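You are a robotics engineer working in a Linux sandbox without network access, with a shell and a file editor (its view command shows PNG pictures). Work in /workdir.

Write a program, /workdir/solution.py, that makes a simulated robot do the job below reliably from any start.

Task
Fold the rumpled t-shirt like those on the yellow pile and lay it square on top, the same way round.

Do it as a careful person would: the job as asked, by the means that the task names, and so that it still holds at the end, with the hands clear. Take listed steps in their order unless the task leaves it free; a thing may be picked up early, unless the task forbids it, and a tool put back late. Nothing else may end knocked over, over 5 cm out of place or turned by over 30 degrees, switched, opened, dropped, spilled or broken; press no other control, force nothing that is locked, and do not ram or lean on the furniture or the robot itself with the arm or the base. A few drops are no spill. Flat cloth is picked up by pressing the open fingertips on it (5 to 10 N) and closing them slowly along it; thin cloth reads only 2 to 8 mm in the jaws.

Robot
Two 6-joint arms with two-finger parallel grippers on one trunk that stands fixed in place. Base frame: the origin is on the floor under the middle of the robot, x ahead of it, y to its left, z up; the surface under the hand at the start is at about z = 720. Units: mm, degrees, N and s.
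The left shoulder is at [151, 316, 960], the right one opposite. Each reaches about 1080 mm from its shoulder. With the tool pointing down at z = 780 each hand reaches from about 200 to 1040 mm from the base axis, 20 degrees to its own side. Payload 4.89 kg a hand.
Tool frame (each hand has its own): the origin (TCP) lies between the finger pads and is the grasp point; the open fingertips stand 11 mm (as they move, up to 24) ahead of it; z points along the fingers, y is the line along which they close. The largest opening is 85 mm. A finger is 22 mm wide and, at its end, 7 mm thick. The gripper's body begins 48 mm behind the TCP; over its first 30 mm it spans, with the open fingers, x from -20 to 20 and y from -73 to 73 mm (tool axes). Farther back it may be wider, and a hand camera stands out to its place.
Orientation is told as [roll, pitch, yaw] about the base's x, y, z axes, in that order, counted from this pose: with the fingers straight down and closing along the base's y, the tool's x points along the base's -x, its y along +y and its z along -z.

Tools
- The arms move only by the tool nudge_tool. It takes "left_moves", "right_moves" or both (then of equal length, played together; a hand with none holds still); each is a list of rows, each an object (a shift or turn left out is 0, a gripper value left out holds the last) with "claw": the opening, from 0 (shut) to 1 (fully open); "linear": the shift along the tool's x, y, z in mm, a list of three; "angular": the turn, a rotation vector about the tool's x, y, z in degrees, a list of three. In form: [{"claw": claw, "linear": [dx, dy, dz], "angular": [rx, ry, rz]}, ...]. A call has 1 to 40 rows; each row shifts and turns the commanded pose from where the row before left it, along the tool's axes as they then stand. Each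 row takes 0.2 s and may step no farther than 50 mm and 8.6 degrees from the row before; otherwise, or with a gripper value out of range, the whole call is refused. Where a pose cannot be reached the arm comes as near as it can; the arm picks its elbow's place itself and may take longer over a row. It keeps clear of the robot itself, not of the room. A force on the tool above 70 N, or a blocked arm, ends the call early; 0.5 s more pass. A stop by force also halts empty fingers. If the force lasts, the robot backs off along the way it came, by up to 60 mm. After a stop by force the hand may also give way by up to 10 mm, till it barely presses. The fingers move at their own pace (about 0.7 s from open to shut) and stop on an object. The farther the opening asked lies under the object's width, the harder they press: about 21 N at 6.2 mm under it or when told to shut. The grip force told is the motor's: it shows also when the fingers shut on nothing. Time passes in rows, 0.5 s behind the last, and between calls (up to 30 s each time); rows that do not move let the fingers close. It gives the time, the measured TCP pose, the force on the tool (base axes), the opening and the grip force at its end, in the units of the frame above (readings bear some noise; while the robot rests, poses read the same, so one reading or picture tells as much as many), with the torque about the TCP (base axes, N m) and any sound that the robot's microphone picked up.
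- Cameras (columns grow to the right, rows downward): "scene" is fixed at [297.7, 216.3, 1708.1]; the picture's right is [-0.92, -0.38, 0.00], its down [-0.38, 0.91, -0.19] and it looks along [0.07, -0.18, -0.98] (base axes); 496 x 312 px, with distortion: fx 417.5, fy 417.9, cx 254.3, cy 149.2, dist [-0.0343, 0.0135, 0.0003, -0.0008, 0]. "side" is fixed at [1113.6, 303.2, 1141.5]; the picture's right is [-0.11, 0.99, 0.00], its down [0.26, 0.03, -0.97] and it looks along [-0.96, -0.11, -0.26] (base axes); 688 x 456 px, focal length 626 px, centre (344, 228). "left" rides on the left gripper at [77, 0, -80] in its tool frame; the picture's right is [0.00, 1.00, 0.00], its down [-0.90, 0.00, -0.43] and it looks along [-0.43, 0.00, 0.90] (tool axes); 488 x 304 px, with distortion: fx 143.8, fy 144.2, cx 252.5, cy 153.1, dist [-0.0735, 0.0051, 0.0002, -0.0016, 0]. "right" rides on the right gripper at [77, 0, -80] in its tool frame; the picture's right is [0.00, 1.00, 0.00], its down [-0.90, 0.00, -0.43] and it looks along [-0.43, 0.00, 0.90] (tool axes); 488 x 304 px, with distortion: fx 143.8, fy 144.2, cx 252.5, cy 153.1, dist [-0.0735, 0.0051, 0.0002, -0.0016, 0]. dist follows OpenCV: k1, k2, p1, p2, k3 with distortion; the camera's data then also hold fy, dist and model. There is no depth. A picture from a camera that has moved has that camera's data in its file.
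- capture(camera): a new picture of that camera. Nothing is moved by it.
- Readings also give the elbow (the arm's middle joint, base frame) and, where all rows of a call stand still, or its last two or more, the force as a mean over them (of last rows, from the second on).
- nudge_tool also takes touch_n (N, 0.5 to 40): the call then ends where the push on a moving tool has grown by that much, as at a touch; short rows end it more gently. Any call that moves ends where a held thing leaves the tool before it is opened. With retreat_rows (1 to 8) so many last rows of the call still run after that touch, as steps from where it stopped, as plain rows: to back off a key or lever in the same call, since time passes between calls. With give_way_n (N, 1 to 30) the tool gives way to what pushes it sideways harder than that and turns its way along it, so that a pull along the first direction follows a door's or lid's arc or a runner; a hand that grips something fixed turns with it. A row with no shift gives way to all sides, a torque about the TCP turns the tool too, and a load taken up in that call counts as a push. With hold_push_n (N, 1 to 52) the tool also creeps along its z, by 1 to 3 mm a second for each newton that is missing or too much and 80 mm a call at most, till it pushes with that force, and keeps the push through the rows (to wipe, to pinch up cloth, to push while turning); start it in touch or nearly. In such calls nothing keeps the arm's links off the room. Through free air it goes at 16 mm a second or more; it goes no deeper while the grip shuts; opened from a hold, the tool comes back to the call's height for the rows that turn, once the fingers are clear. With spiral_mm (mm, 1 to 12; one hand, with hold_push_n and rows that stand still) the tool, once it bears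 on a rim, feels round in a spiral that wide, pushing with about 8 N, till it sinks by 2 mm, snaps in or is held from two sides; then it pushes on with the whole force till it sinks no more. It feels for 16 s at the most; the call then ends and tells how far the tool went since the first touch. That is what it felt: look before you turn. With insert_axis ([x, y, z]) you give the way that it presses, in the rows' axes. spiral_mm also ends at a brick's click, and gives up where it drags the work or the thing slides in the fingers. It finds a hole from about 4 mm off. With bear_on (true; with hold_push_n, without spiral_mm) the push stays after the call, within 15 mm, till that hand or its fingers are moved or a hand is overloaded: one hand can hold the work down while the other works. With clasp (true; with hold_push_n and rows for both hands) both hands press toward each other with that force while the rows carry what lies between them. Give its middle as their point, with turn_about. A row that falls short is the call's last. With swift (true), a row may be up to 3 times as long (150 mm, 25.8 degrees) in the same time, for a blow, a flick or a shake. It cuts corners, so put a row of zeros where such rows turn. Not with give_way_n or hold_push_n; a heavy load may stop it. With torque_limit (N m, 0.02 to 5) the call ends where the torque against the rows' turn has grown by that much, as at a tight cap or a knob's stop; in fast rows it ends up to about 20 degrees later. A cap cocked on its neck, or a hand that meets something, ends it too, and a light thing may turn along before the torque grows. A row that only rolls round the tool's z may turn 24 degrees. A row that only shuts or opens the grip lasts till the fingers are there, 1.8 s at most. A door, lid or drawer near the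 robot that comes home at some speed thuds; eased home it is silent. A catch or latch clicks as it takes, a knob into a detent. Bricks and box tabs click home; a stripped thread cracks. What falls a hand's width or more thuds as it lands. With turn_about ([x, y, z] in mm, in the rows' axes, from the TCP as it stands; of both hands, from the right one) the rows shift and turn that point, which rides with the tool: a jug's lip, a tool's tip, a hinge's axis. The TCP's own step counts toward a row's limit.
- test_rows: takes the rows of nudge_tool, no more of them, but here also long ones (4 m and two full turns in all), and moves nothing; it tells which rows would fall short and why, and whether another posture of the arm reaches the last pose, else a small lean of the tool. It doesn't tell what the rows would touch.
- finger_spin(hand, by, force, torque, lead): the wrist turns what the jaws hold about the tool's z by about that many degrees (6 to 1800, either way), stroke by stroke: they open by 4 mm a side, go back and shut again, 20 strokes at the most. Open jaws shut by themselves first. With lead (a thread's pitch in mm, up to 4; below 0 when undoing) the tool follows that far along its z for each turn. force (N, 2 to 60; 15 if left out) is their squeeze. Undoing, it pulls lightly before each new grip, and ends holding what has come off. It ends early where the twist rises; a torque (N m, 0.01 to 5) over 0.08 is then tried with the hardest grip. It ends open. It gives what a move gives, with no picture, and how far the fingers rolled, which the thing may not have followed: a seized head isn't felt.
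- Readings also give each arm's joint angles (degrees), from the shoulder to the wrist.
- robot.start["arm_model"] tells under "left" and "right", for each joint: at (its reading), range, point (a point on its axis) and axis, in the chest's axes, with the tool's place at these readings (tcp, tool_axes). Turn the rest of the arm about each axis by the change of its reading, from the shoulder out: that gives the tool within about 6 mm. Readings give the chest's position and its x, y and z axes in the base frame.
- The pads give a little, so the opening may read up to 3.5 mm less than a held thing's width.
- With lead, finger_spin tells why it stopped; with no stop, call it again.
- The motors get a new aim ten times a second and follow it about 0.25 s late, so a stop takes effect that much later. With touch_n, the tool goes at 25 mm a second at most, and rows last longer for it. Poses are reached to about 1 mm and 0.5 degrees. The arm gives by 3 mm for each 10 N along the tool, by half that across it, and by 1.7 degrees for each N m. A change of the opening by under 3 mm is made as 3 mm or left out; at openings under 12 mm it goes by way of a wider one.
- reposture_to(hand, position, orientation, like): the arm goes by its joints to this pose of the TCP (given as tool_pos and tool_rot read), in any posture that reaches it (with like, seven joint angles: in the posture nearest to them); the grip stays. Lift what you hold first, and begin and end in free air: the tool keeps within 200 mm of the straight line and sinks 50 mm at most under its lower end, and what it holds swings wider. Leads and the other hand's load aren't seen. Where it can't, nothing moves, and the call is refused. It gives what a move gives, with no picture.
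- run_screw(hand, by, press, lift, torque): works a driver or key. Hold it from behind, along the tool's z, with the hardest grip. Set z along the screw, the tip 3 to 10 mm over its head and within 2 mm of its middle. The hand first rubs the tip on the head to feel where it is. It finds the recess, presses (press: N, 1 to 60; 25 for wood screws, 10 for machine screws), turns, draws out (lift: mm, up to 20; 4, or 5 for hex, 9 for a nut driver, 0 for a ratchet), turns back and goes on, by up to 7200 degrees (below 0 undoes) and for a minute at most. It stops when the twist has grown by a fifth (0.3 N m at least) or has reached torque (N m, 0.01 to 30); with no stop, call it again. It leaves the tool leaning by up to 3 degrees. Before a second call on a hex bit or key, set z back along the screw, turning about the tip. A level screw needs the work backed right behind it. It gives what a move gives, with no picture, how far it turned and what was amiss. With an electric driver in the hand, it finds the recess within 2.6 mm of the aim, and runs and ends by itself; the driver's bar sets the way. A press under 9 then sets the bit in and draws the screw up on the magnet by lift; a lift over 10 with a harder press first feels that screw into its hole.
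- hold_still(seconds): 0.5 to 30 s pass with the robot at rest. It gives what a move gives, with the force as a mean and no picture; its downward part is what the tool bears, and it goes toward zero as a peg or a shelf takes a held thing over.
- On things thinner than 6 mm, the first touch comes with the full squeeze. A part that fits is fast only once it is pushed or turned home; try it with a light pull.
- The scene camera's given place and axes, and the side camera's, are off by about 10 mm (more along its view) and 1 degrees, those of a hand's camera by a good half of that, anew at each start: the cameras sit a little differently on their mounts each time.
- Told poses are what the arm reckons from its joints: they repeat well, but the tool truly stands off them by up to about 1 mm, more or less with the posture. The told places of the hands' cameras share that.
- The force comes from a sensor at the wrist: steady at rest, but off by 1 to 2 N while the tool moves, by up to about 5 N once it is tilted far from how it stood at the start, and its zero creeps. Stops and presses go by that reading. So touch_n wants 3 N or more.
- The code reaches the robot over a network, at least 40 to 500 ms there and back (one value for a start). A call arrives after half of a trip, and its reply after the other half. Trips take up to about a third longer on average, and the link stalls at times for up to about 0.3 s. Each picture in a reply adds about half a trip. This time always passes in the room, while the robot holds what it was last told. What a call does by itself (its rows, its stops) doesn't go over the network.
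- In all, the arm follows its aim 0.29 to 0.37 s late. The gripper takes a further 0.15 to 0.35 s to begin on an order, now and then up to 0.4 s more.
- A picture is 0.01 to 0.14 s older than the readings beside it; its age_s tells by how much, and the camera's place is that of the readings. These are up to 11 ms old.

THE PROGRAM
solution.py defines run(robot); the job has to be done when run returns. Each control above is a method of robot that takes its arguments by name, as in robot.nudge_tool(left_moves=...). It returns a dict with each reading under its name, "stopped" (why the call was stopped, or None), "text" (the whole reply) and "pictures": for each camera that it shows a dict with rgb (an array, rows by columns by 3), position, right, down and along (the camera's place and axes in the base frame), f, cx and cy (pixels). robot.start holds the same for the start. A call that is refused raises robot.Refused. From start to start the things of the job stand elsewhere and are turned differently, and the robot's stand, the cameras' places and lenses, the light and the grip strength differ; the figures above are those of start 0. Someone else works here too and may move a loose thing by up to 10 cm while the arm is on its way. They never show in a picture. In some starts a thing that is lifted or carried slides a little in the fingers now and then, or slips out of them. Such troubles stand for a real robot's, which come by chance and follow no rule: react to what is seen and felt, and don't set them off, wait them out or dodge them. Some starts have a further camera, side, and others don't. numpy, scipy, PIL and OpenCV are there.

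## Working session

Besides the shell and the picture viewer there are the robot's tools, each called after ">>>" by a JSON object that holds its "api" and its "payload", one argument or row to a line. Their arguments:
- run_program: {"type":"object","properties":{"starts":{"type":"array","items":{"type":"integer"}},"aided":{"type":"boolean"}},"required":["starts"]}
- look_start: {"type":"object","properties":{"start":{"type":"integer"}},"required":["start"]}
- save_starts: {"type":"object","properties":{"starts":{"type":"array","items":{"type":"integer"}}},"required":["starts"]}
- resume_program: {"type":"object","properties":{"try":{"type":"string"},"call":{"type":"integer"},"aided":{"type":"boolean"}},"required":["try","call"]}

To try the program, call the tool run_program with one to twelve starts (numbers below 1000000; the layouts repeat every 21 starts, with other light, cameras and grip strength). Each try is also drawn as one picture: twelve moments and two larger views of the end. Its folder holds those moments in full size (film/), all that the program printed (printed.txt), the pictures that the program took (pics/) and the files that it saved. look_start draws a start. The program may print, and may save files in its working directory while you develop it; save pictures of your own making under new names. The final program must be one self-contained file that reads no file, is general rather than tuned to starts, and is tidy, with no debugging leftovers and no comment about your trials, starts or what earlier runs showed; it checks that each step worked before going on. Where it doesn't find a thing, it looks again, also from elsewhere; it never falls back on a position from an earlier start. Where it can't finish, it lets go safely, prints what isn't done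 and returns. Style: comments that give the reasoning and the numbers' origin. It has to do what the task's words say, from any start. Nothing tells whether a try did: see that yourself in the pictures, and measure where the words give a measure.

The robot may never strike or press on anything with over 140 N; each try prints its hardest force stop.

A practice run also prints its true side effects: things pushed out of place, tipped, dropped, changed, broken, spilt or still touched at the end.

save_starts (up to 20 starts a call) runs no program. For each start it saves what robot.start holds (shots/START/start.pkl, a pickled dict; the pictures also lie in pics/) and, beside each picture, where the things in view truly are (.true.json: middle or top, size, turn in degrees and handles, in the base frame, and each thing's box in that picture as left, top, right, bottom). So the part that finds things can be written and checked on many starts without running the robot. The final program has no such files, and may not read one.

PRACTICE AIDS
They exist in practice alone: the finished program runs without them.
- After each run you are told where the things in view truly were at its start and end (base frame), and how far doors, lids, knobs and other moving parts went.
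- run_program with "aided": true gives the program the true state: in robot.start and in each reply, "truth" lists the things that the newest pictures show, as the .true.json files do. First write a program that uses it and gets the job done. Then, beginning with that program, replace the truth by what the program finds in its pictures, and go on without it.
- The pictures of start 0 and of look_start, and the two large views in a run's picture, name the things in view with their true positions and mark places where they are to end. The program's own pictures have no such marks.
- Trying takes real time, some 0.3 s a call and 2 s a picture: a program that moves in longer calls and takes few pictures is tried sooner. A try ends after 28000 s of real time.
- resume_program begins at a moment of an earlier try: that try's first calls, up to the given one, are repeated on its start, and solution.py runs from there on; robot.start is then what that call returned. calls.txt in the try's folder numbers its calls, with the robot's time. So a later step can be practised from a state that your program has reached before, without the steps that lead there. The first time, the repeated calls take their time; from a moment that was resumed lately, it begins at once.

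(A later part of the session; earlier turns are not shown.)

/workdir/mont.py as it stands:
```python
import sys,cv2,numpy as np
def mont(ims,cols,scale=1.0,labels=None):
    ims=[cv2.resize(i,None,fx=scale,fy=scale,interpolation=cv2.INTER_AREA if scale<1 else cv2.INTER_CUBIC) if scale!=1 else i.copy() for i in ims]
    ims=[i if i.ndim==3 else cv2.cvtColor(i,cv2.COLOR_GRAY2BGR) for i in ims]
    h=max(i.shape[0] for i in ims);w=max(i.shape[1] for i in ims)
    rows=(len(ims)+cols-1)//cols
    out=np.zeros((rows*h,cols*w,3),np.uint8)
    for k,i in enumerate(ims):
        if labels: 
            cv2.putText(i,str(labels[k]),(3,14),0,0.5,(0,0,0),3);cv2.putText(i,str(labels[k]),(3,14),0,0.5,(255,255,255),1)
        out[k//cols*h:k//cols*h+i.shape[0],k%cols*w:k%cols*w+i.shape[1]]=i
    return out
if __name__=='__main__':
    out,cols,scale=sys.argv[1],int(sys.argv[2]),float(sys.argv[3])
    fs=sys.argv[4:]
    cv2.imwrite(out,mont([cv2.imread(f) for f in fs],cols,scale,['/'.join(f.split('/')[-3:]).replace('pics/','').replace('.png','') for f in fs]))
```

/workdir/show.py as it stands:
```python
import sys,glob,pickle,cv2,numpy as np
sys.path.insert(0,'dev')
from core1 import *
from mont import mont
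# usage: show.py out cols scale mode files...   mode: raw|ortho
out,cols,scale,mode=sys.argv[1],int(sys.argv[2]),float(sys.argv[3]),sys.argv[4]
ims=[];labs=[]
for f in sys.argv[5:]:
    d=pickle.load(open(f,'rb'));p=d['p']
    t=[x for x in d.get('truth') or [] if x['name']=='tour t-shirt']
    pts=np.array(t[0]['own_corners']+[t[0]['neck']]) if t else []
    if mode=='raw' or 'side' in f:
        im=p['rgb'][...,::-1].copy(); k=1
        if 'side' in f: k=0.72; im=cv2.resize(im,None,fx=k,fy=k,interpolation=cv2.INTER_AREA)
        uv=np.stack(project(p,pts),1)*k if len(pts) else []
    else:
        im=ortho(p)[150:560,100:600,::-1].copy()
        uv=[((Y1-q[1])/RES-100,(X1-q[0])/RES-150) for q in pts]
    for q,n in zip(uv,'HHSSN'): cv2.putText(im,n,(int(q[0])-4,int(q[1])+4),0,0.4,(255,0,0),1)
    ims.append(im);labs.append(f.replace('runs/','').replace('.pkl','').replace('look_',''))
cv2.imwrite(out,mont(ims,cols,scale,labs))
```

>>> {"api": "run_program", "payload": {
  "starts": [0,1,2,3,5,7,9,13,14,19,4,8],
  "aided": true
}}

```text
start 0: the program ran to its end; ended at 201 s after 64 calls; force stops 1, the hardest at 70 N; side effects: none; picture: runs/007_start0/film.png
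truly, at the start (base frame, mm): tour t-shirt middle [374.0, 290.0, 757.0], its own corners (two of the hem, then the upper outer ends) [[342.0, 212.0, 722.0], [350.0, 305.0, 722.0], [476.0, 278.0, 721.0], [286.0, 255.0, 721.0]], the middle of its top edge [464.0, 356.0, 727.0], 17% lying open
truly, at the end (base frame, mm): tour t-shirt middle [341.0, 213.0, 733.0], its own corners (two of the hem, then the upper outer ends) [[235.0, 145.0, 722.0], [222.0, 127.0, 732.0], [450.0, 314.0, 730.0], [469.0, 361.0, 728.0]], the middle of its top edge [496.0, 100.0, 739.0], 37% lying open; folded tour t-shirt middle [370.0, -327.0, 772.0], turned -76.0 degrees; folded tour t-shirt middle [370.0, -322.0, 751.0], turned -75.0 degrees; folded tour t-shirt middle [377.0, -326.0, 730.0], turned -77.0 degrees

start 1: the program ran to its end; ended at 199 s after 62 calls; force stops 0; side effects: none; picture: runs/007_start1/film.png
truly, at the start (base frame, mm): tour t-shirt middle [443.0, 213.0, 757.0], its own corners (two of the hem, then the upper outer ends) [[469.0, 132.0, 722.0], [416.0, 208.0, 722.0], [530.0, 268.0, 721.0], [398.0, 129.0, 721.0]], the middle of its top edge [471.0, 320.0, 727.0], 17% lying open
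truly, at the end (base frame, mm): tour t-shirt middle [482.0, -321.0, 791.0], its own corners (two of the hem, then the upper outer ends) [[492.0, -251.0, 792.0], [316.0, -169.0, 729.0], [541.0, -254.0, 794.0], [558.0, -448.0, 791.0]], the middle of its top edge [550.0, -350.0, 804.0], 29% lying open; folded tour t-shirt middle [482.0, -341.0, 772.0], turned -91.0 degrees; folded tour t-shirt middle [480.0, -341.0, 751.0], turned -90.0 degrees; folded tour t-shirt middle [486.0, -349.0, 730.0], turned -93.0 degrees

start 2: the program crashed; ended at 33 s after 10 calls; force stops 0; side effects: ts shirt is still touched; picture: runs/007_start2/film.png
truly, at the start (base frame, mm): tour t-shirt middle [391.0, 261.0, 757.0], its own corners (two of the hem, then the upper outer ends) [[372.0, 179.0, 722.0], [365.0, 272.0, 722.0], [494.0, 265.0, 721.0], [310.0, 213.0, 721.0]], the middle of its top edge [469.0, 340.0, 727.0], 17% lying open
truly, at the end (base frame, mm): tour t-shirt middle [517.0, 414.0, 886.0], its own corners (two of the hem, then the upper outer ends) [[585.0, 364.0, 748.0], [476.0, 387.0, 870.0], [566.0, 465.0, 842.0], [461.0, 388.0, 722.0]], the middle of its top edge [589.0, 500.0, 876.0], 12% lying open; folded tour t-shirt middle [483.0, -317.0, 772.0], turned -82.0 degrees; folded tour t-shirt middle [484.0, -311.0, 751.0], turned -80.0 degrees; folded tour t-shirt middle [491.0, -316.0, 730.0], turned -83.0 degrees
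Traceback (most recent call last):
  File "solution.py", line 169, in run
    far=tip(b,'right','left','b')
  File "solution.py", line 129, in tip
    P=blob(m,A(520,130)); d=np.linalg.norm(P-b.p(holder)[:2],axis=1); far=P[d>d.max()-25].mean(0); log('far',far,d.max())
  File "solution.py", line 35, in blob
    return best[1]
           ~~~~^^^
TypeError: 'NoneType' object is not subscriptable

start 3: the program ran to its end; ended at 198 s after 64 calls; force stops 1, the hardest at 70 N; side effects: none; picture: runs/007_start3/film.png
truly, at the start (base frame, mm): tour t-shirt middle [361.0, 186.0, 757.0], its own corners (two of the hem, then the upper outer ends) [[363.0, 101.0, 722.0], [333.0, 190.0, 722.0], [459.0, 216.0, 721.0], [295.0, 119.0, 721.0]], the middle of its top edge [417.0, 282.0, 727.0], 17% lying open
truly, at the end (base frame, mm): tour t-shirt middle [459.0, -385.0, 788.0], its own corners (two of the hem, then the upper outer ends) [[598.0, -490.0, 784.0], [512.0, -309.0, 784.0], [398.0, -208.0, 723.0], [479.0, -437.0, 802.0]], the middle of its top edge [516.0, -395.0, 809.0], 33% lying open; folded tour t-shirt middle [448.0, -402.0, 772.0], turned -72.0 degrees; folded tour t-shirt middle [447.0, -400.0, 751.0], turned -71.0 degrees; folded tour t-shirt middle [455.0, -401.0, 730.0], turned -74.0 degrees

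start 5: the program ran to its end; ended at 199 s after 62 calls; force stops 1, the hardest at 70 N; side effects: none; picture: runs/007_start5/film.png
truly, at the start (base frame, mm): tour t-shirt middle [449.0, 206.0, 757.0], its own corners (two of the hem, then the upper outer ends) [[416.0, 127.0, 722.0], [426.0, 220.0, 722.0], [551.0, 192.0, 721.0], [361.0, 171.0, 721.0]], the middle of its top edge [540.0, 270.0, 727.0], 17% lying open
truly, at the end (base frame, mm): tour t-shirt middle [525.0, -358.0, 786.0], its own corners (two of the hem, then the upper outer ends) [[564.0, -446.0, 814.0], [591.0, -272.0, 722.0], [615.0, -332.0, 792.0], [486.0, -491.0, 753.0]], the middle of its top edge [627.0, -433.0, 784.0], 35% lying open; folded tour t-shirt middle [525.0, -384.0, 772.0], turned -121.0 degrees; folded tour t-shirt middle [522.0, -379.0, 751.0], turned -120.0 degrees; folded tour t-shirt middle [525.0, -387.0, 730.0], turned -123.0 degrees

start 7: the program ran to its end; ended at 171 s after 64 calls; force stops 2, the hardest at 84 N; side effects: ts shirt on the floor; picture: runs/007_start7/film.png
truly, at the start (base frame, mm): tour t-shirt middle [353.0, 209.0, 757.0], its own corners (two of the hem, then the upper outer ends) [[331.0, 127.0, 722.0], [327.0, 220.0, 722.0], [456.0, 209.0, 721.0], [270.0, 163.0, 721.0]], the middle of its top edge [434.0, 284.0, 727.0], 17% lying open
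truly, at the end (base frame, mm): tour t-shirt middle [548.0, 506.0, 18.0], its own corners (two of the hem, then the upper outer ends) [[589.0, 497.0, 28.0], [508.0, 564.0, 25.0], [446.0, 723.0, 7.0], [685.0, 393.0, 11.0]], the middle of its top edge [667.0, 599.0, 7.0], 43% lying open; folded tour t-shirt middle [457.0, -363.0, 772.0], turned -121.0 degrees; folded tour t-shirt middle [454.0, -358.0, 751.0], turned -120.0 degrees; folded tour t-shirt middle [457.0, -366.0, 730.0], turned -123.0 degrees

start 9: the program ran to its end; ended at 158 s after 59 calls; force stops 1, the hardest at 70 N; side effects: ts shirt on the floor; picture: runs/007_start9/film.png
truly, at the start (base frame, mm): tour t-shirt middle [375.0, 189.0, 757.0], its own corners (two of the hem, then the upper outer ends) [[382.0, 104.0, 722.0], [347.0, 190.0, 722.0], [471.0, 224.0, 721.0], [313.0, 117.0, 721.0]], the middle of its top edge [425.0, 288.0, 727.0], 17% lying open
truly, at the end (base frame, mm): tour t-shirt middle [756.0, 395.0, 23.0], its own corners (two of the hem, then the upper outer ends) [[576.0, 400.0, 7.0], [586.0, 332.0, 7.0], [829.0, 424.0, 6.0], [739.0, 433.0, 9.0]], the middle of its top edge [963.0, 464.0, 12.0], 30% lying open; folded tour t-shirt middle [498.0, -394.0, 772.0], turned -108.0 degrees; folded tour t-shirt middle [495.0, -398.0, 751.0], turned -107.0 degrees; folded tour t-shirt middle [499.0, -403.0, 730.0], turned -110.0 degrees

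start 13: the program ran to its end; ended at 219 s after 62 calls; force stops 0; side effects: none; picture: runs/007_start13/film.png
truly, at the start (base frame, mm): tour t-shirt middle [400.0, 193.0, 757.0], its own corners (two of the hem, then the upper outer ends) [[412.0, 109.0, 722.0], [372.0, 194.0, 722.0], [495.0, 233.0, 721.0], [342.0, 119.0, 721.0]], the middle of its top edge [446.0, 295.0, 727.0], 17% lying open
truly, at the end (base frame, mm): tour t-shirt middle [496.0, -280.0, 780.0], its own corners (two of the hem, then the upper outer ends) [[566.0, -229.0, 734.0], [377.0, -31.0, 731.0], [558.0, -324.0, 783.0], [473.0, -442.0, 721.0]], the middle of its top edge [535.0, -336.0, 794.0], 35% lying open; folded tour t-shirt middle [501.0, -318.0, 772.0], turned -115.0 degrees; folded tour t-shirt middle [498.0, -316.0, 751.0], turned -114.0 degrees; folded tour t-shirt middle [501.0, -321.0, 730.0], turned -116.0 degrees

start 14: the program ran to its end; ended at 154 s after 63 calls; force stops 3, the hardest at 79 N; side effects: none; picture: runs/007_start14/film.png
truly, at the start (base frame, mm): tour t-shirt middle [370.0, 214.0, 757.0], its own corners (two of the hem, then the upper outer ends) [[332.0, 138.0, 722.0], [347.0, 230.0, 722.0], [471.0, 193.0, 721.0], [280.0, 186.0, 721.0]], the middle of its top edge [465.0, 272.0, 727.0], 17% lying open; folded tour t-shirt middle [528.0, -330.0, 772.0], turned -113.0 degrees; folded tour t-shirt middle [526.0, -330.0, 751.0], turned -112.0 degrees
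truly, at the end (base frame, mm): tour t-shirt middle [709.0, 148.0, 730.0], its own corners (two of the hem, then the upper outer ends) [[666.0, -81.0, 722.0], [700.0, -67.0, 722.0], [631.0, 242.0, 721.0], [563.0, 240.0, 731.0]], the middle of its top edge [785.0, 339.0, 727.0], 42% lying open; folded tour t-shirt middle [528.0, -330.0, 772.0], turned -113.0 degrees; folded tour t-shirt middle [526.0, -330.0, 751.0], turned -112.0 degrees; folded tour t-shirt middle [529.0, -335.0, 730.0], turned -114.0 degrees

start 19: the program ran to its end; ended at 206 s after 62 calls; force stops 1, the hardest at 70 N; side effects: none; picture: runs/007_start19/film.png
truly, at the start (base frame, mm): tour t-shirt middle [478.0, 193.0, 757.0], its own corners (two of the hem, then the upper outer ends) [[491.0, 109.0, 722.0], [450.0, 193.0, 722.0], [572.0, 235.0, 721.0], [421.0, 118.0, 721.0]], the middle of its top edge [521.0, 296.0, 727.0], 17% lying open
truly, at the end (base frame, mm): tour t-shirt middle [454.0, -380.0, 788.0], its own corners (two of the hem, then the upper outer ends) [[550.0, -416.0, 790.0], [502.0, -327.0, 804.0], [468.0, -205.0, 729.0], [417.0, -503.0, 727.0]], the middle of its top edge [560.0, -385.0, 783.0], 32% lying open; folded tour t-shirt middle [441.0, -379.0, 772.0], turned -82.0 degrees; folded tour t-shirt middle [441.0, -373.0, 751.0], turned -81.0 degrees; folded tour t-shirt middle [449.0, -378.0, 730.0], turned -84.0 degrees

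start 4: the program ran to its end; ended at 9 s after 6 calls; force stops 0; side effects: none; picture: runs/007_start4/film.png
truly, at the start (base frame, mm): tour t-shirt middle [527.0, -144.0, 757.0], its own corners (two of the hem, then the upper outer ends) [[612.0, -136.0, 722.0], [526.0, -172.0, 722.0], [491.0, -48.0, 721.0], [599.0, -206.0, 721.0]], the middle of its top edge [428.0, -95.0, 727.0], 17% lying open
truly, at the end (base frame, mm): tour t-shirt middle [527.0, -144.0, 757.0], its own corners (two of the hem, then the upper outer ends) [[612.0, -136.0, 722.0], [526.0, -172.0, 722.0], [491.0, -48.0, 721.0], [599.0, -206.0, 721.0]], the middle of its top edge [428.0, -95.0, 727.0], 17% lying open; folded tour t-shirt middle [1073.0, -74.0, 772.0], turned -9.0 degrees; folded tour t-shirt middle [1078.0, -77.0, 751.0], turned -8.0 degrees; folded tour t-shirt middle [1087.0, -71.0, 730.0], turned -10.0 degrees

start 8: the program ran to its end; ended at 8 s after 6 calls; force stops 0; side effects: none; picture: runs/007_start8/film.png
truly, at the start (base frame, mm): tour t-shirt middle [467.0, -234.0, 757.0], its own corners (two of the hem, then the upper outer ends) [[548.0, -261.0, 722.0], [455.0, -259.0, 722.0], [472.0, -132.0, 721.0], [508.0, -319.0, 721.0]], the middle of its top edge [396.0, -149.0, 727.0], 17% lying open
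truly, at the end (base frame, mm): tour t-shirt middle [467.0, -234.0, 757.0], its own corners (two of the hem, then the upper outer ends) [[548.0, -261.0, 722.0], [455.0, -259.0, 722.0], [472.0, -132.0, 721.0], [508.0, -319.0, 721.0]], the middle of its top edge [396.0, -149.0, 727.0], 17% lying open; folded tour t-shirt middle [991.0, -91.0, 772.0], turned 14.0 degrees; folded tour t-shirt middle [986.0, -91.0, 751.0], turned 16.0 degrees; folded tour t-shirt middle [990.0, -83.0, 730.0], turned 13.0 degrees
```

```bash
cd /workdir; grep -H -E "stopped|reach" runs/007*/log.txt | cut -c10-190 | grep -v taut; grep -h -o "folded tour t-shirt', 'centre': [^}]*" runs/007_start{4,8}/log.txt | sort | uniq
```

```text
start0/log.txt:#13 move[12] t=47.4 w=441 stopped in row 12 (right hand): the held thing left the tool; the commanded l:[421,386,1102] [0,0,-96] o3.5 g21.4 F[0.5,0.2,-0.7] r:[421,-15
start0/log.txt:     ['left hand out of reach, approached as far as the arm can: row 13 (row 13: the arm would meet the other arm; short by 13.0 mm and 3.0 degrees)', 'right hand out
start0/log.txt:#21 move[17] t=66.2 w=515 stopped in row 1 (left hand): the arm was blocked (hand on the other arm);  l:[523,456,842] [-1,-9,-62] o0.0 g15.6 F[0.4,0.3,-0.6] r:[569,39
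start0/log.txt:     ['left hand out of reach, approached as far as the arm can: row 1 (row 1: the arm would meet the other arm; short by 32.0 mm and 7.0 degrees)', 'right hand out o
start0/log.txt:     ['left hand out of reach, approached as far as the arm can: row 10 (row 10: the arm would meet the other arm; short by 8.0 mm and 2.0 degrees)']
start0/log.txt:     ['right hand out of reach, approached as far as the arm can: row 1 (row 1: the arm would meet the other arm; short by 29.0 mm and 7.0 degrees)']
start0/log.txt:     ['right hand out of reach, approached as far as the arm can: row 11 (row 11: the arm would meet the other arm; short by 5.0 mm and 0.0 degrees)']
start0/log.txt:     ['left hand out of reach, approached as far as the arm can: row 21 (row 21: joint 6 at its end (1 is at the shoulder); short by 8.0 mm and 8.0 degrees)']
start0/log.txt:     ['left hand out of reach, approached as far as the arm can: row 1 (row 1: joint 6 at its end (1 is at the shoulder); short by 19.0 mm and 6.0 degrees)']
start0/log.txt:     ['left hand out of reach, approached as far as the arm can: row 1 (row 1: joint 6 at its end (1 is at the shoulder); short by 1.0 mm and 8.0 degrees)']
start0/log.txt:     ['left hand out of reach, approached as far as the arm can: row 1 (row 1: joint 6 at its end (1 is at the shoulder); short by 7.0 mm and 8.0 degrees)']
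start0/log.txt:     ['left hand out of reach, approached as far as the arm can: row 12 (row 12: the arm would meet the other arm; short by 8.0 mm and 8.0 degrees)', 'right hand out 
start0/log.txt:#50 fold[24] t=164.0 w=793 stopped in row 1 (left hand): the arm was blocked (arm near the other arm); l:[373,246,824] [0,0,-90] o0.0 g17.0 F[0.5,-0.1,0.4] r:[472,272
start0/log.txt:     ['left hand out of reach, approached as far as the arm can: row 1 (row 1: the arm would meet the other arm; short by 21.0 mm and 6.0 degrees)', 'right hand out o
start0/log.txt:     ['right hand out of reach, approached as far as the arm can: row 1 (row 1: the arm would meet the other arm; short by 1.0 mm and 8.0 degrees)']
start0/log.txt:     ['left hand out of reach, approached as far as the arm can: row 7 (row 7: the arm would meet the other arm; short by 7.0 mm and 6.0 degrees)', 'right hand out of
start0/log.txt:#57 move[22] t=191.3 w=916 stopped in row 16 (right hand): the force on the tool passed its limit at 7 l:[282,199,752] [1,0,-109] o3.5 g20.5 F[-0.1,0.1,40.9] r:[253,9
start0/log.txt:     ["left hand out of reach, approached as far as the arm can: row 16 (row 16: the arm would meet the robot's body; short by 34.0 mm and 0.0 degrees)", "right hand 
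start13/log.txt:     ["left hand out of reach, approached as far as the arm can: row 6 (row 6: the arm would meet the robot's body; short by 11.0 mm and 0.0 degrees)"]
start13/log.txt:     ["left hand out of reach, approached as far as the arm can: row 1 (row 1: the arm would meet the robot's body; short by 30.0 mm and 7.0 degrees)"]
start14/log.txt:     ['left hand out of reach, approached as far as the arm can: row 19 (row 19: the arm would meet the other arm; short by 16.0 mm and 0.0 degrees)', 'right hand ou
start14/log.txt:     ['left hand out of reach, approached as far as the arm can: row 1 (row 1: the arm would meet the other arm; short by 41.0 mm and 2.0 degrees)']
start14/log.txt:     ['left hand out of reach, approached as far as the arm can: row 17 (row 17: the arm would meet the other arm; short by 4.0 mm and 1.0 degrees)']
start14/log.txt:#29 move[13] t=91.1 w=551 stopped in row 2 (right hand): the force on the tool passed its limit at 70 l:[623,38,848] [-2,-4,-135] o0.0 g33.9 F[3.4,5.0,2.2] r:[659,-5
start14/log.txt:     ['right hand out of reach, approached as far as the arm can: row 1 (row 1: the arm would meet the other arm; short by 30.0 mm and 3.0 degrees)']
start14/log.txt:#31 move[19] t=93.9 w=554 stopped in row 7 (right hand): the force on the tool passed its limit at 79 l:[518,128,1026] [0,-8,-172] o0.0 g33.2 F[1.3,0.3,-0.8] r:[502,
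start14/log.txt:     ['left hand out of reach, approached as far as the arm can: row 7 (row 7: the arm would meet the other arm; short by 3.0 mm and 1.0 degrees)']
start14/log.txt:#32 letgo[6] t=95.3 w=555 stopped in row 4 (right hand): the force on the tool passed its limit at 77 l:[529,132,1021] [0,-6,174] o51.1 g0.0 F[0.9,-0.5,0.0] r:[489,3
start14/log.txt:     ['left hand out of reach, approached as far as the arm can: row 3 (row 3: joint 6 at its end (1 is at the shoulder); short by 2.0 mm and 4.0 degrees)']
start14/log.txt:     ['left hand out of reach, approached as far as the arm can: row 1 (row 1: joint 6 at its end (1 is at the shoulder); short by 4.0 mm and 2.0 degrees)']
start14/log.txt:     ['left hand out of reach, approached as far as the arm can: row 18 (row 18: the arm would meet the other arm; short by 7.0 mm and 3.0 degrees)']
start14/log.txt:#43 fold[37] t=127.5 w=701 stopped in row 1 (left hand): the arm was blocked (hand on the other arm);  l:[524,219,914] [10,-4,-144] o0.0 g35.1 F[-0.4,0.6,0.0] r:[571
start14/log.txt:     ['left hand out of reach, approached as far as the arm can: row 1 (row 1: the arm would meet the other arm; short by 23.0 mm and 6.0 degrees)', 'right hand out 
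start14/log.txt:     ['left hand out of reach, approached as far as the arm can: row 5 (row 5: joint 6 at its end (1 is at the shoulder); short by 4.0 mm and 3.0 degrees)']
start14/log.txt:     ['left hand out of reach, approached as far as the arm can: row 1 (row 1: joint 6 at its end (1 is at the shoulder); short by 10.0 mm and 8.0 degrees)', 'right 
start14/log.txt:     ['left hand out of reach, approached as far as the arm can: row 1 (row 1: the arm would meet the other arm; short by 7.0 mm and 3.0 degrees)']
start14/log.txt:     ['left hand out of reach, approached as far as the arm can: row 1 (row 1: the arm would meet the other arm; short by 31.0 mm and 7.0 degrees)']
start14/log.txt:     ['left hand out of reach, approached as far as the arm can: row 2 (row 2: joint 6 at its end (1 is at the shoulder); short by 3.0 mm and 8.0 degrees)']
start14/log.txt:     ['left hand out of reach, approached as far as the arm can: row 1 (row 1: the arm would meet the other arm; short by 9.0 mm and 5.0 degrees)']
start14/log.txt:     ['left hand out of reach, approached as far as the arm can: row 1 (row 1: joint 6 at its end (1 is at the shoulder); short by 8.0 mm and 8.0 degrees)']
start14/log.txt:     ['left hand out of reach, approached as far as the arm can: row 2 (row 2: the arm would meet the other arm; short by 6.0 mm and 7.0 degrees)', 'right hand out o
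start14/log.txt:     ['right hand out of reach, approached as far as the arm can: row 1 (row 1: the arm would meet the other arm; short by 35.0 mm and 4.0 degrees)']
start14/log.txt:     ['left hand out of reach, approached as far as the arm can: row 5 (row 5: the arm would meet the other arm; short by 39.0 mm and 7.0 degrees)', 'right hand out 
start19/log.txt:#13 move[12] t=48.0 w=479 stopped in row 12 (left hand): the held thing left the tool; the commanded  l:[420,384,1104] [0,0,-87] o6.5 g0.5 F[-0.4,-0.6,0.1] r:[421,-1
start19/log.txt:#24 letgo[6] t=77.5 w=663 stopped in row 2 (right hand): the force on the tool passed its limit at 70 l:[351,347,758] [0,-1,-90] o46.3 g0.1 F[-0.6,-0.3,0.8] r:[356,-
start19/log.txt:     ['left hand out of reach, approached as far as the arm can: row 8 (row 8: joint 6 at its end (1 is at the shoulder); short by 7.0 mm and 2.0 degrees)']
start19/log.txt:     ['left hand out of reach, approached as far as the arm can: row 5 (row 5: joint 6 at its end (1 is at the shoulder); short by 15.0 mm and 1.0 degrees)']
start3/log.txt:#16 letgo[6] t=49.4 w=451 stopped in row 2 (right hand): the force on the tool passed its limit at 70 l:[741,350,760] [0,0,-70] o42.0 g0.0 F[0.9,0.5,0.2] r:[743,-180,
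start3/log.txt:     ['left hand out of reach, approached as far as the arm can: row 20 (row 20: joint 6 at its end (1 is at the shoulder); short by 6.0 mm and 8.0 degrees)']
start3/log.txt:     ['left hand out of reach, approached as far as the arm can: row 1 (row 1: joint 6 at its end (1 is at the shoulder); short by 8.0 mm and 8.0 degrees)']
start3/log.txt:     ['right hand out of reach, approached as far as the arm can: row 4 (row 4: joint 3 at its end (1 is at the shoulder); short by 22.0 mm and 5.0 degrees)']
start3/log.txt:     ['right hand out of reach, approached as far as the arm can: row 4 (row 4: joint 6 at its end (1 is at the shoulder); short by 1.0 mm and 7.0 degrees)']
start3/log.txt:     ['right hand out of reach, approached as far as the arm can: row 1 (row 1: joint 6 at its end (1 is at the shoulder); short by 7.0 mm and 8.0 degrees)']
start5/log.txt:#13 move[12] t=47.6 w=444 stopped in row 12 (left hand): the held thing left the tool; the commanded  l:[421,386,1105] [0,0,-83] o0.0 g21.7 F[0.0,-0.4,-0.7] r:[418,-1
start5/log.txt:     ['left hand out of reach, approached as far as the arm can: row 1 (row 1: the arm would meet the other arm; short by 12.0 mm and 1.0 degrees)', 'right hand out o
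start5/log.txt:#24 letgo[6] t=75.3 w=623 stopped in row 6 (left hand): the force on the tool passed its limit at 70  l:[317,167,813] [2,0,-82] o51.6 g0.4 F[-3.3,-0.4,-0.8] r:[359,69
start5/log.txt:     ['left hand out of reach, approached as far as the arm can: row 19 (row 19: the arm would meet the other arm; short by 24.0 mm and 1.0 degrees)']
start5/log.txt:     ['right hand out of reach, approached as far as the arm can: row 1 (row 1: the arm would meet the other arm; short by 37.0 mm and 7.0 degrees)']
start5/log.txt:     ['left hand out of reach, approached as far as the arm can: row 20 (row 20: the arm would meet the other arm; short by 9.0 mm and 3.0 degrees)']
start5/log.txt:     ['left hand out of reach, approached as far as the arm can: row 1 (row 1: the arm would meet the other arm; short by 35.0 mm and 9.0 degrees)', 'right hand out o
start5/log.txt:     ['right hand out of reach, approached as far as the arm can: row 1 (row 1: the arm would meet the other arm; short by 3.0 mm and 7.0 degrees)']
start5/log.txt:     ["left hand out of reach, approached as far as the arm can: row 20 (row 20: the arm would meet the robot's body; short by 23.0 mm and 2.0 degrees)", 'right hand 
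start5/log.txt:     ["left hand out of reach, approached as far as the arm can: row 1 (row 1: the arm would meet the robot's body; short by 2.0 mm and 4.0 degrees)"]
start7/log.txt:#13 move[12] t=46.7 w=479 stopped in row 12 (left hand): the held thing left the tool; the commanded  l:[420,385,1104] [0,0,-89] o0.0 g21.1 F[0.0,-0.2,-0.4] r:[421,-1
start7/log.txt:#21 move[15] t=74.8 w=668 stopped in row 14 (left hand): the held thing left the tool; the commanded  l:[698,345,1116] [0,0,-90] o0.0 g20.3 F[-0.2,0.7,-0.5] r:[698,-1
start7/log.txt:#29 move[17] t=103.3 w=828 stopped in row 17 (right hand): the force on the tool passed its limit at 7 l:[395,200,1164] [0,1,-96] o3.6 g25.7 F[3.2,-1.8,-2.6] r:[395,-
start7/log.txt:     ['right hand out of reach, approached as far as the arm can: row 15 (row 15: the arm would meet the other arm; short by 14.0 mm and 1.0 degrees)']
start7/log.txt:     ['right hand out of reach, approached as far as the arm can: row 1 (row 1: the arm would meet the other arm; short by 22.0 mm and 6.0 degrees)']
start7/log.txt:     ['left hand out of reach, approached as far as the arm can: row 2 (row 2: joint 6 at its end (1 is at the shoulder); short by 2.0 mm and 3.0 degrees)']
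start7/log.txt:     ['left hand out of reach, approached as far as the arm can: row 1 (row 1: joint 6 at its end (1 is at the shoulder); short by 13.0 mm and 8.0 degrees)']
start7/log.txt:     ['left hand out of reach, approached as far as the arm can: row 17 (row 17: joint 6 at its end (1 is at the shoulder); short by 7.0 mm and 7.0 degrees)']
start7/log.txt:     ["left hand out of reach, approached as far as the arm can: row 4 (row 4: the arm would meet the robot's body; short by 12.0 mm and 3.0 degrees)", 'right hand ou
start7/log.txt:     ['right hand out of reach, approached as far as the arm can: row 5 (row 5: joint 6 at its end (1 is at the shoulder); short by 6.0 mm and 4.0 degrees)']
start7/log.txt:     ['right hand out of reach, approached as far as the arm can: row 1 (row 1: joint 6 at its end (1 is at the shoulder); short by 11.0 mm and 8.0 degrees)']
start7/log.txt:#48 hover[31] t=146.7 w=937 stopped in row 17 (right hand): the force on the tool passed its limit at 8 l:[473,462,776] [7,2,-123] o34.3 g0.1 F[-0.8,1.1,-0.6] r:[602,
start7/log.txt:     ['right hand out of reach, approached as far as the arm can: row 17 (row 17: joint 3 at its end (1 is at the shoulder); short by 5.0 mm and 4.0 degrees)']
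start7/log.txt:     ['right hand out of reach, approached as far as the arm can: row 2 (row 2: joint 3 at its end (1 is at the shoulder); short by 0.0 mm and 0.0 degrees)']
start7/log.txt:     ['right hand out of reach, approached as far as the arm can: row 1 (row 1: joint 3 at its end (1 is at the shoulder); short by 21.0 mm and 8.0 degrees)']
start7/log.txt:#51 letgo[11] t=151.0 w=944 stopped in row 5 (right hand): the arm was blocked (hand on the other arm); l:[493,470,763] [0,5,-153] o21.1 g0.0 F[-0.2,0.5,-0.4] r:[626,
start7/log.txt:     ['left hand out of reach, approached as far as the arm can: row 4 (row 4: joint 6 at its end (1 is at the shoulder); short by 1.0 mm and 7.0 degrees)', 'the righ
start7/log.txt:     ['left hand out of reach, approached as far as the arm can: row 1 (row 1: joint 6 at its end (1 is at the shoulder); short by 10.0 mm and 9.0 degrees)']
start7/log.txt:     ["left hand out of reach, approached as far as the arm can: row 11 (row 11: the arm would meet the robot's body; short by 6.0 mm and 3.0 degrees)"]
start7/log.txt:     ['left hand out of reach, approached as far as the arm can: row 7 (row 7: the arm would meet the other arm; short by 6.0 mm and 6.0 degrees)', 'right hand out of
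start7/log.txt:#57 move[25] t=162.5 w=959 stopped in row 1 (left hand): the arm was blocked (hand on the other arm);  l:[355,435,816] [-1,-3,-10] o0.0 g20.8 F[-1.2,0.9,-0.3] r:[405,
start7/log.txt:     ['left hand out of reach, approached as far as the arm can: row 1 (row 1: the arm would meet the other arm; short by 15.0 mm and 6.0 degrees)', 'right hand out o
start7/log.txt:     ['left hand out of reach, approached as far as the arm can: row 4 (row 4: the arm would meet the other arm; short by 0.0 mm and 6.0 degrees)', 'right hand out of
start9/log.txt:#13 move[12] t=45.4 w=448 stopped in row 12 (right hand): the held thing left the tool; the commanded l:[419,385,1103] [0,0,-84] o5.1 g37.2 F[0.0,0.2,-0.5] r:[420,-15
start9/log.txt:     ['right hand out of reach, approached as far as the arm can: row 21 (row 21: joint 3 at its end (1 is at the shoulder); short by 20.0 mm and 7.0 degrees)']
start9/log.txt:     ['right hand out of reach, approached as far as the arm can: row 1 (row 1: joint 3 at its end (1 is at the shoulder); short by 0.0 mm and 0.0 degrees)']
start9/log.txt:#21 move[18] t=64.9 w=515 stopped in row 7 (right hand): the force on the tool passed its limit at 70 l:[727,408,937] [7,-1,-14] o42.9 g0.1 F[1.3,-0.1,-1.2] r:[762,33
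start9/log.txt:     ['left hand out of reach, approached as far as the arm can: row 11 (row 11: the arm would meet the other arm; short by 4.0 mm and 1.0 degrees)']
start9/log.txt:#29 move[14] t=93.0 w=543 stopped in row 1 (left hand): the arm was blocked (hand on the other arm);  l:[565,408,824] [0,-5,-73] o0.0 g30.9 F[-0.3,0.3,0.4] r:[604,323
start9/log.txt:     ['left hand out of reach, approached as far as the arm can: row 1 (row 1: the arm would meet the other arm; short by 33.0 mm and 7.0 degrees)', 'right hand out o
start9/log.txt:     ['left hand out of reach, approached as far as the arm can: row 17 (row 17: the arm would meet the other arm; short by 23.0 mm and 8.0 degrees)', 'right hand out
start9/log.txt:#37 fold[14] t=119.7 w=569 stopped in row 1 (left hand): the arm was blocked (arm near the other arm); l:[663,434,837] [0,0,-132] o0.0 g34.0 F[0.2,0.2,0.7] r:[533,320
start9/log.txt:     ['left hand out of reach, approached as far as the arm can: row 1 (row 1: the arm would meet the other arm; short by 24.0 mm and 6.0 degrees)', 'right hand out o
start9/log.txt:     ['left hand out of reach, approached as far as the arm can: row 19 (row 19: joint 6 at its end (1 is at the shoulder); short by 3.0 mm and 5.0 degrees)']
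start9/log.txt:     ['left hand out of reach, approached as far as the arm can: row 1 (row 1: joint 6 at its end (1 is at the shoulder); short by 8.0 mm and 8.0 degrees)']
start9/log.txt:     ['right hand out of reach, approached as far as the arm can: row 2 (row 2: joint 3 at its end (1 is at the shoulder); short by 6.0 mm and 1.0 degrees)']
start9/log.txt:     ['right hand out of reach, approached as far as the arm can: row 6 (row 6: joint 6 at its end (1 is at the shoulder); short by 13.0 mm and 8.0 degrees)']
start9/log.txt:     ['right hand out of reach, approached as far as the arm can: row 1 (row 1: joint 6 at its end (1 is at the shoulder); short by 7.0 mm and 8.0 degrees)']
start9/log.txt:     ['right hand out of reach, approached as far as the arm can: row 4 (row 4: joint 3 at its end (1 is at the shoulder); short by 17.0 mm and 7.0 degrees)']
start9/log.txt:     ['right hand out of reach, approached as far as the arm can: row 2 (row 2: joint 3 at its end (1 is at the shoulder); short by 0.0 mm and 0.0 degrees)']
start9/log.txt:     ['right hand out of reach, approached as far as the arm can: row 1 (row 1: joint 3 at its end (1 is at the shoulder); short by 5.0 mm and 3.0 degrees)']
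start9/log.txt:     ['right hand out of reach, approached as far as the arm can: row 1 (row 1: joint 3 at its end (1 is at the shoulder); short by 36.0 mm and 8.0 degrees)']
folded tour t-shirt', 'centre': [1073.0, -74.0, 772.0], 'size': [215.0, 244.0, 21.0], 'yaw': -9.0, 'tilt': 0, 'foot_top_z': [761.0, 782.0]
folded tour t-shirt', 'centre': [1078.0, -77.0, 751.0], 'size': [215.0, 244.0, 21.0], 'yaw': -8.0, 'tilt': 0, 'foot_top_z': [739.0, 763.0]
folded tour t-shirt', 'centre': [1087.0, -71.0, 730.0], 'size': [215.0, 244.0, 21.0], 'yaw': -10.0, 'tilt': 0, 'foot_top_z': [718.0, 742.0]
folded tour t-shirt', 'centre': [986.0, -91.0, 751.0], 'size': [215.0, 244.0, 21.0], 'yaw': 16.0, 'tilt': 0, 'foot_top_z': [739.0, 763.0]
folded tour t-shirt', 'centre': [990.0, -83.0, 730.0], 'size': [215.0, 244.0, 21.0], 'yaw': 13.0, 'tilt': 0, 'foot_top_z': [718.0, 742.0]
folded tour t-shirt', 'centre': [991.0, -91.0, 772.0], 'size': [215.0, 244.0, 21.0], 'yaw': 14.0, 'tilt': 0, 'foot_top_z': [761.0, 782.0]
```

```bash
cd /workdir; sed -n '/^#1[3-7] /p' runs/007_start3/log.txt | cut -c1-260; echo; sed -n '/^#2[3-5] /p' runs/007_start19/log.txt | cut -c1-260; grep -h -A2 '^#13 ' runs/007_start{1,13,14}/log.txt | grep span; python3 show.py tmp/a.png 5 0.72 o runs/007_start{0,1,2,3,5,7,9,13,14,19}/look_b*; python3 show.py tmp/b.png 5 0.75 o runs/007_start{1,13,3,19}/look_{h,s0,s2,k,z}*right*
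```

```text
#13 move[15] t=43.4 w=404  l:[420,381,1104] [0,0,-70] o2.0 g44.1 F[0.9,-18.3,-1.5] r:[421,-150,1104] [0,-1,110] o2.0 g43.9 F[0.4,18.2,0.1]
#14 taut[1] t=44.7 w=413 stopped in row 1 (left hand): the force on the tool changed by as much as w l:[419,384,1104] [0,-1,-70] o2.0 g43.6 F[0.1,-15.5,-0.9] r:[420,-154,1104] [0,-1,110] o1.6 g43.0 F[-0.3,16.4,0.1]
#15 move[12] t=47.9 w=437  l:[741,353,760] [0,0,-70] o2.0 g43.4 F[-0.3,-15.2,0.8] r:[742,-184,762] [0,0,110] o1.6 g43.9 F[0.0,15.6,0.6]
#16 letgo[6] t=49.4 w=451 stopped in row 2 (right hand): the force on the tool passed its limit at 70 l:[741,350,760] [0,0,-70] o42.0 g0.0 F[0.9,0.5,0.2] r:[743,-180,763] [0,0,110] o41.6 g0.0 F[-0.3,-0.4,-0.4]
#17 view[14] t=53.1 w=462  l:[350,520,1024] [0,0,0] o85.2 g0.0 F[0.8,0.5,-0.7] r:[592,60,1083] [0,10,0] o84.8 g0.1 F[0.7,-0.5,-0.1]

#23 move[13] t=76.1 w=652  l:[351,348,758] [0,0,-90] o3.6 g40.1 F[0.2,-25.1,0.8] r:[354,-115,760] [0,0,90] o2.9 g29.3 F[0.4,24.8,0.8]
#24 letgo[6] t=77.5 w=663 stopped in row 2 (right hand): the force on the tool passed its limit at 70 l:[351,347,758] [0,-1,-90] o46.3 g0.1 F[-0.6,-0.3,0.8] r:[356,-110,761] [0,-1,90] o42.9 g0.1 F[0.4,0.3,0.4]
#25 view[11] t=80.5 w=670  l:[350,519,1024] [0,0,0] o85.3 g0.0 F[0.0,-0.3,0.0] r:[594,61,1084] [0,10,0] o84.8 g0.0 F[-0.1,-0.5,0.3]
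span 583.3499119381247
span 555.505965189257
span 503.92085022957696
```

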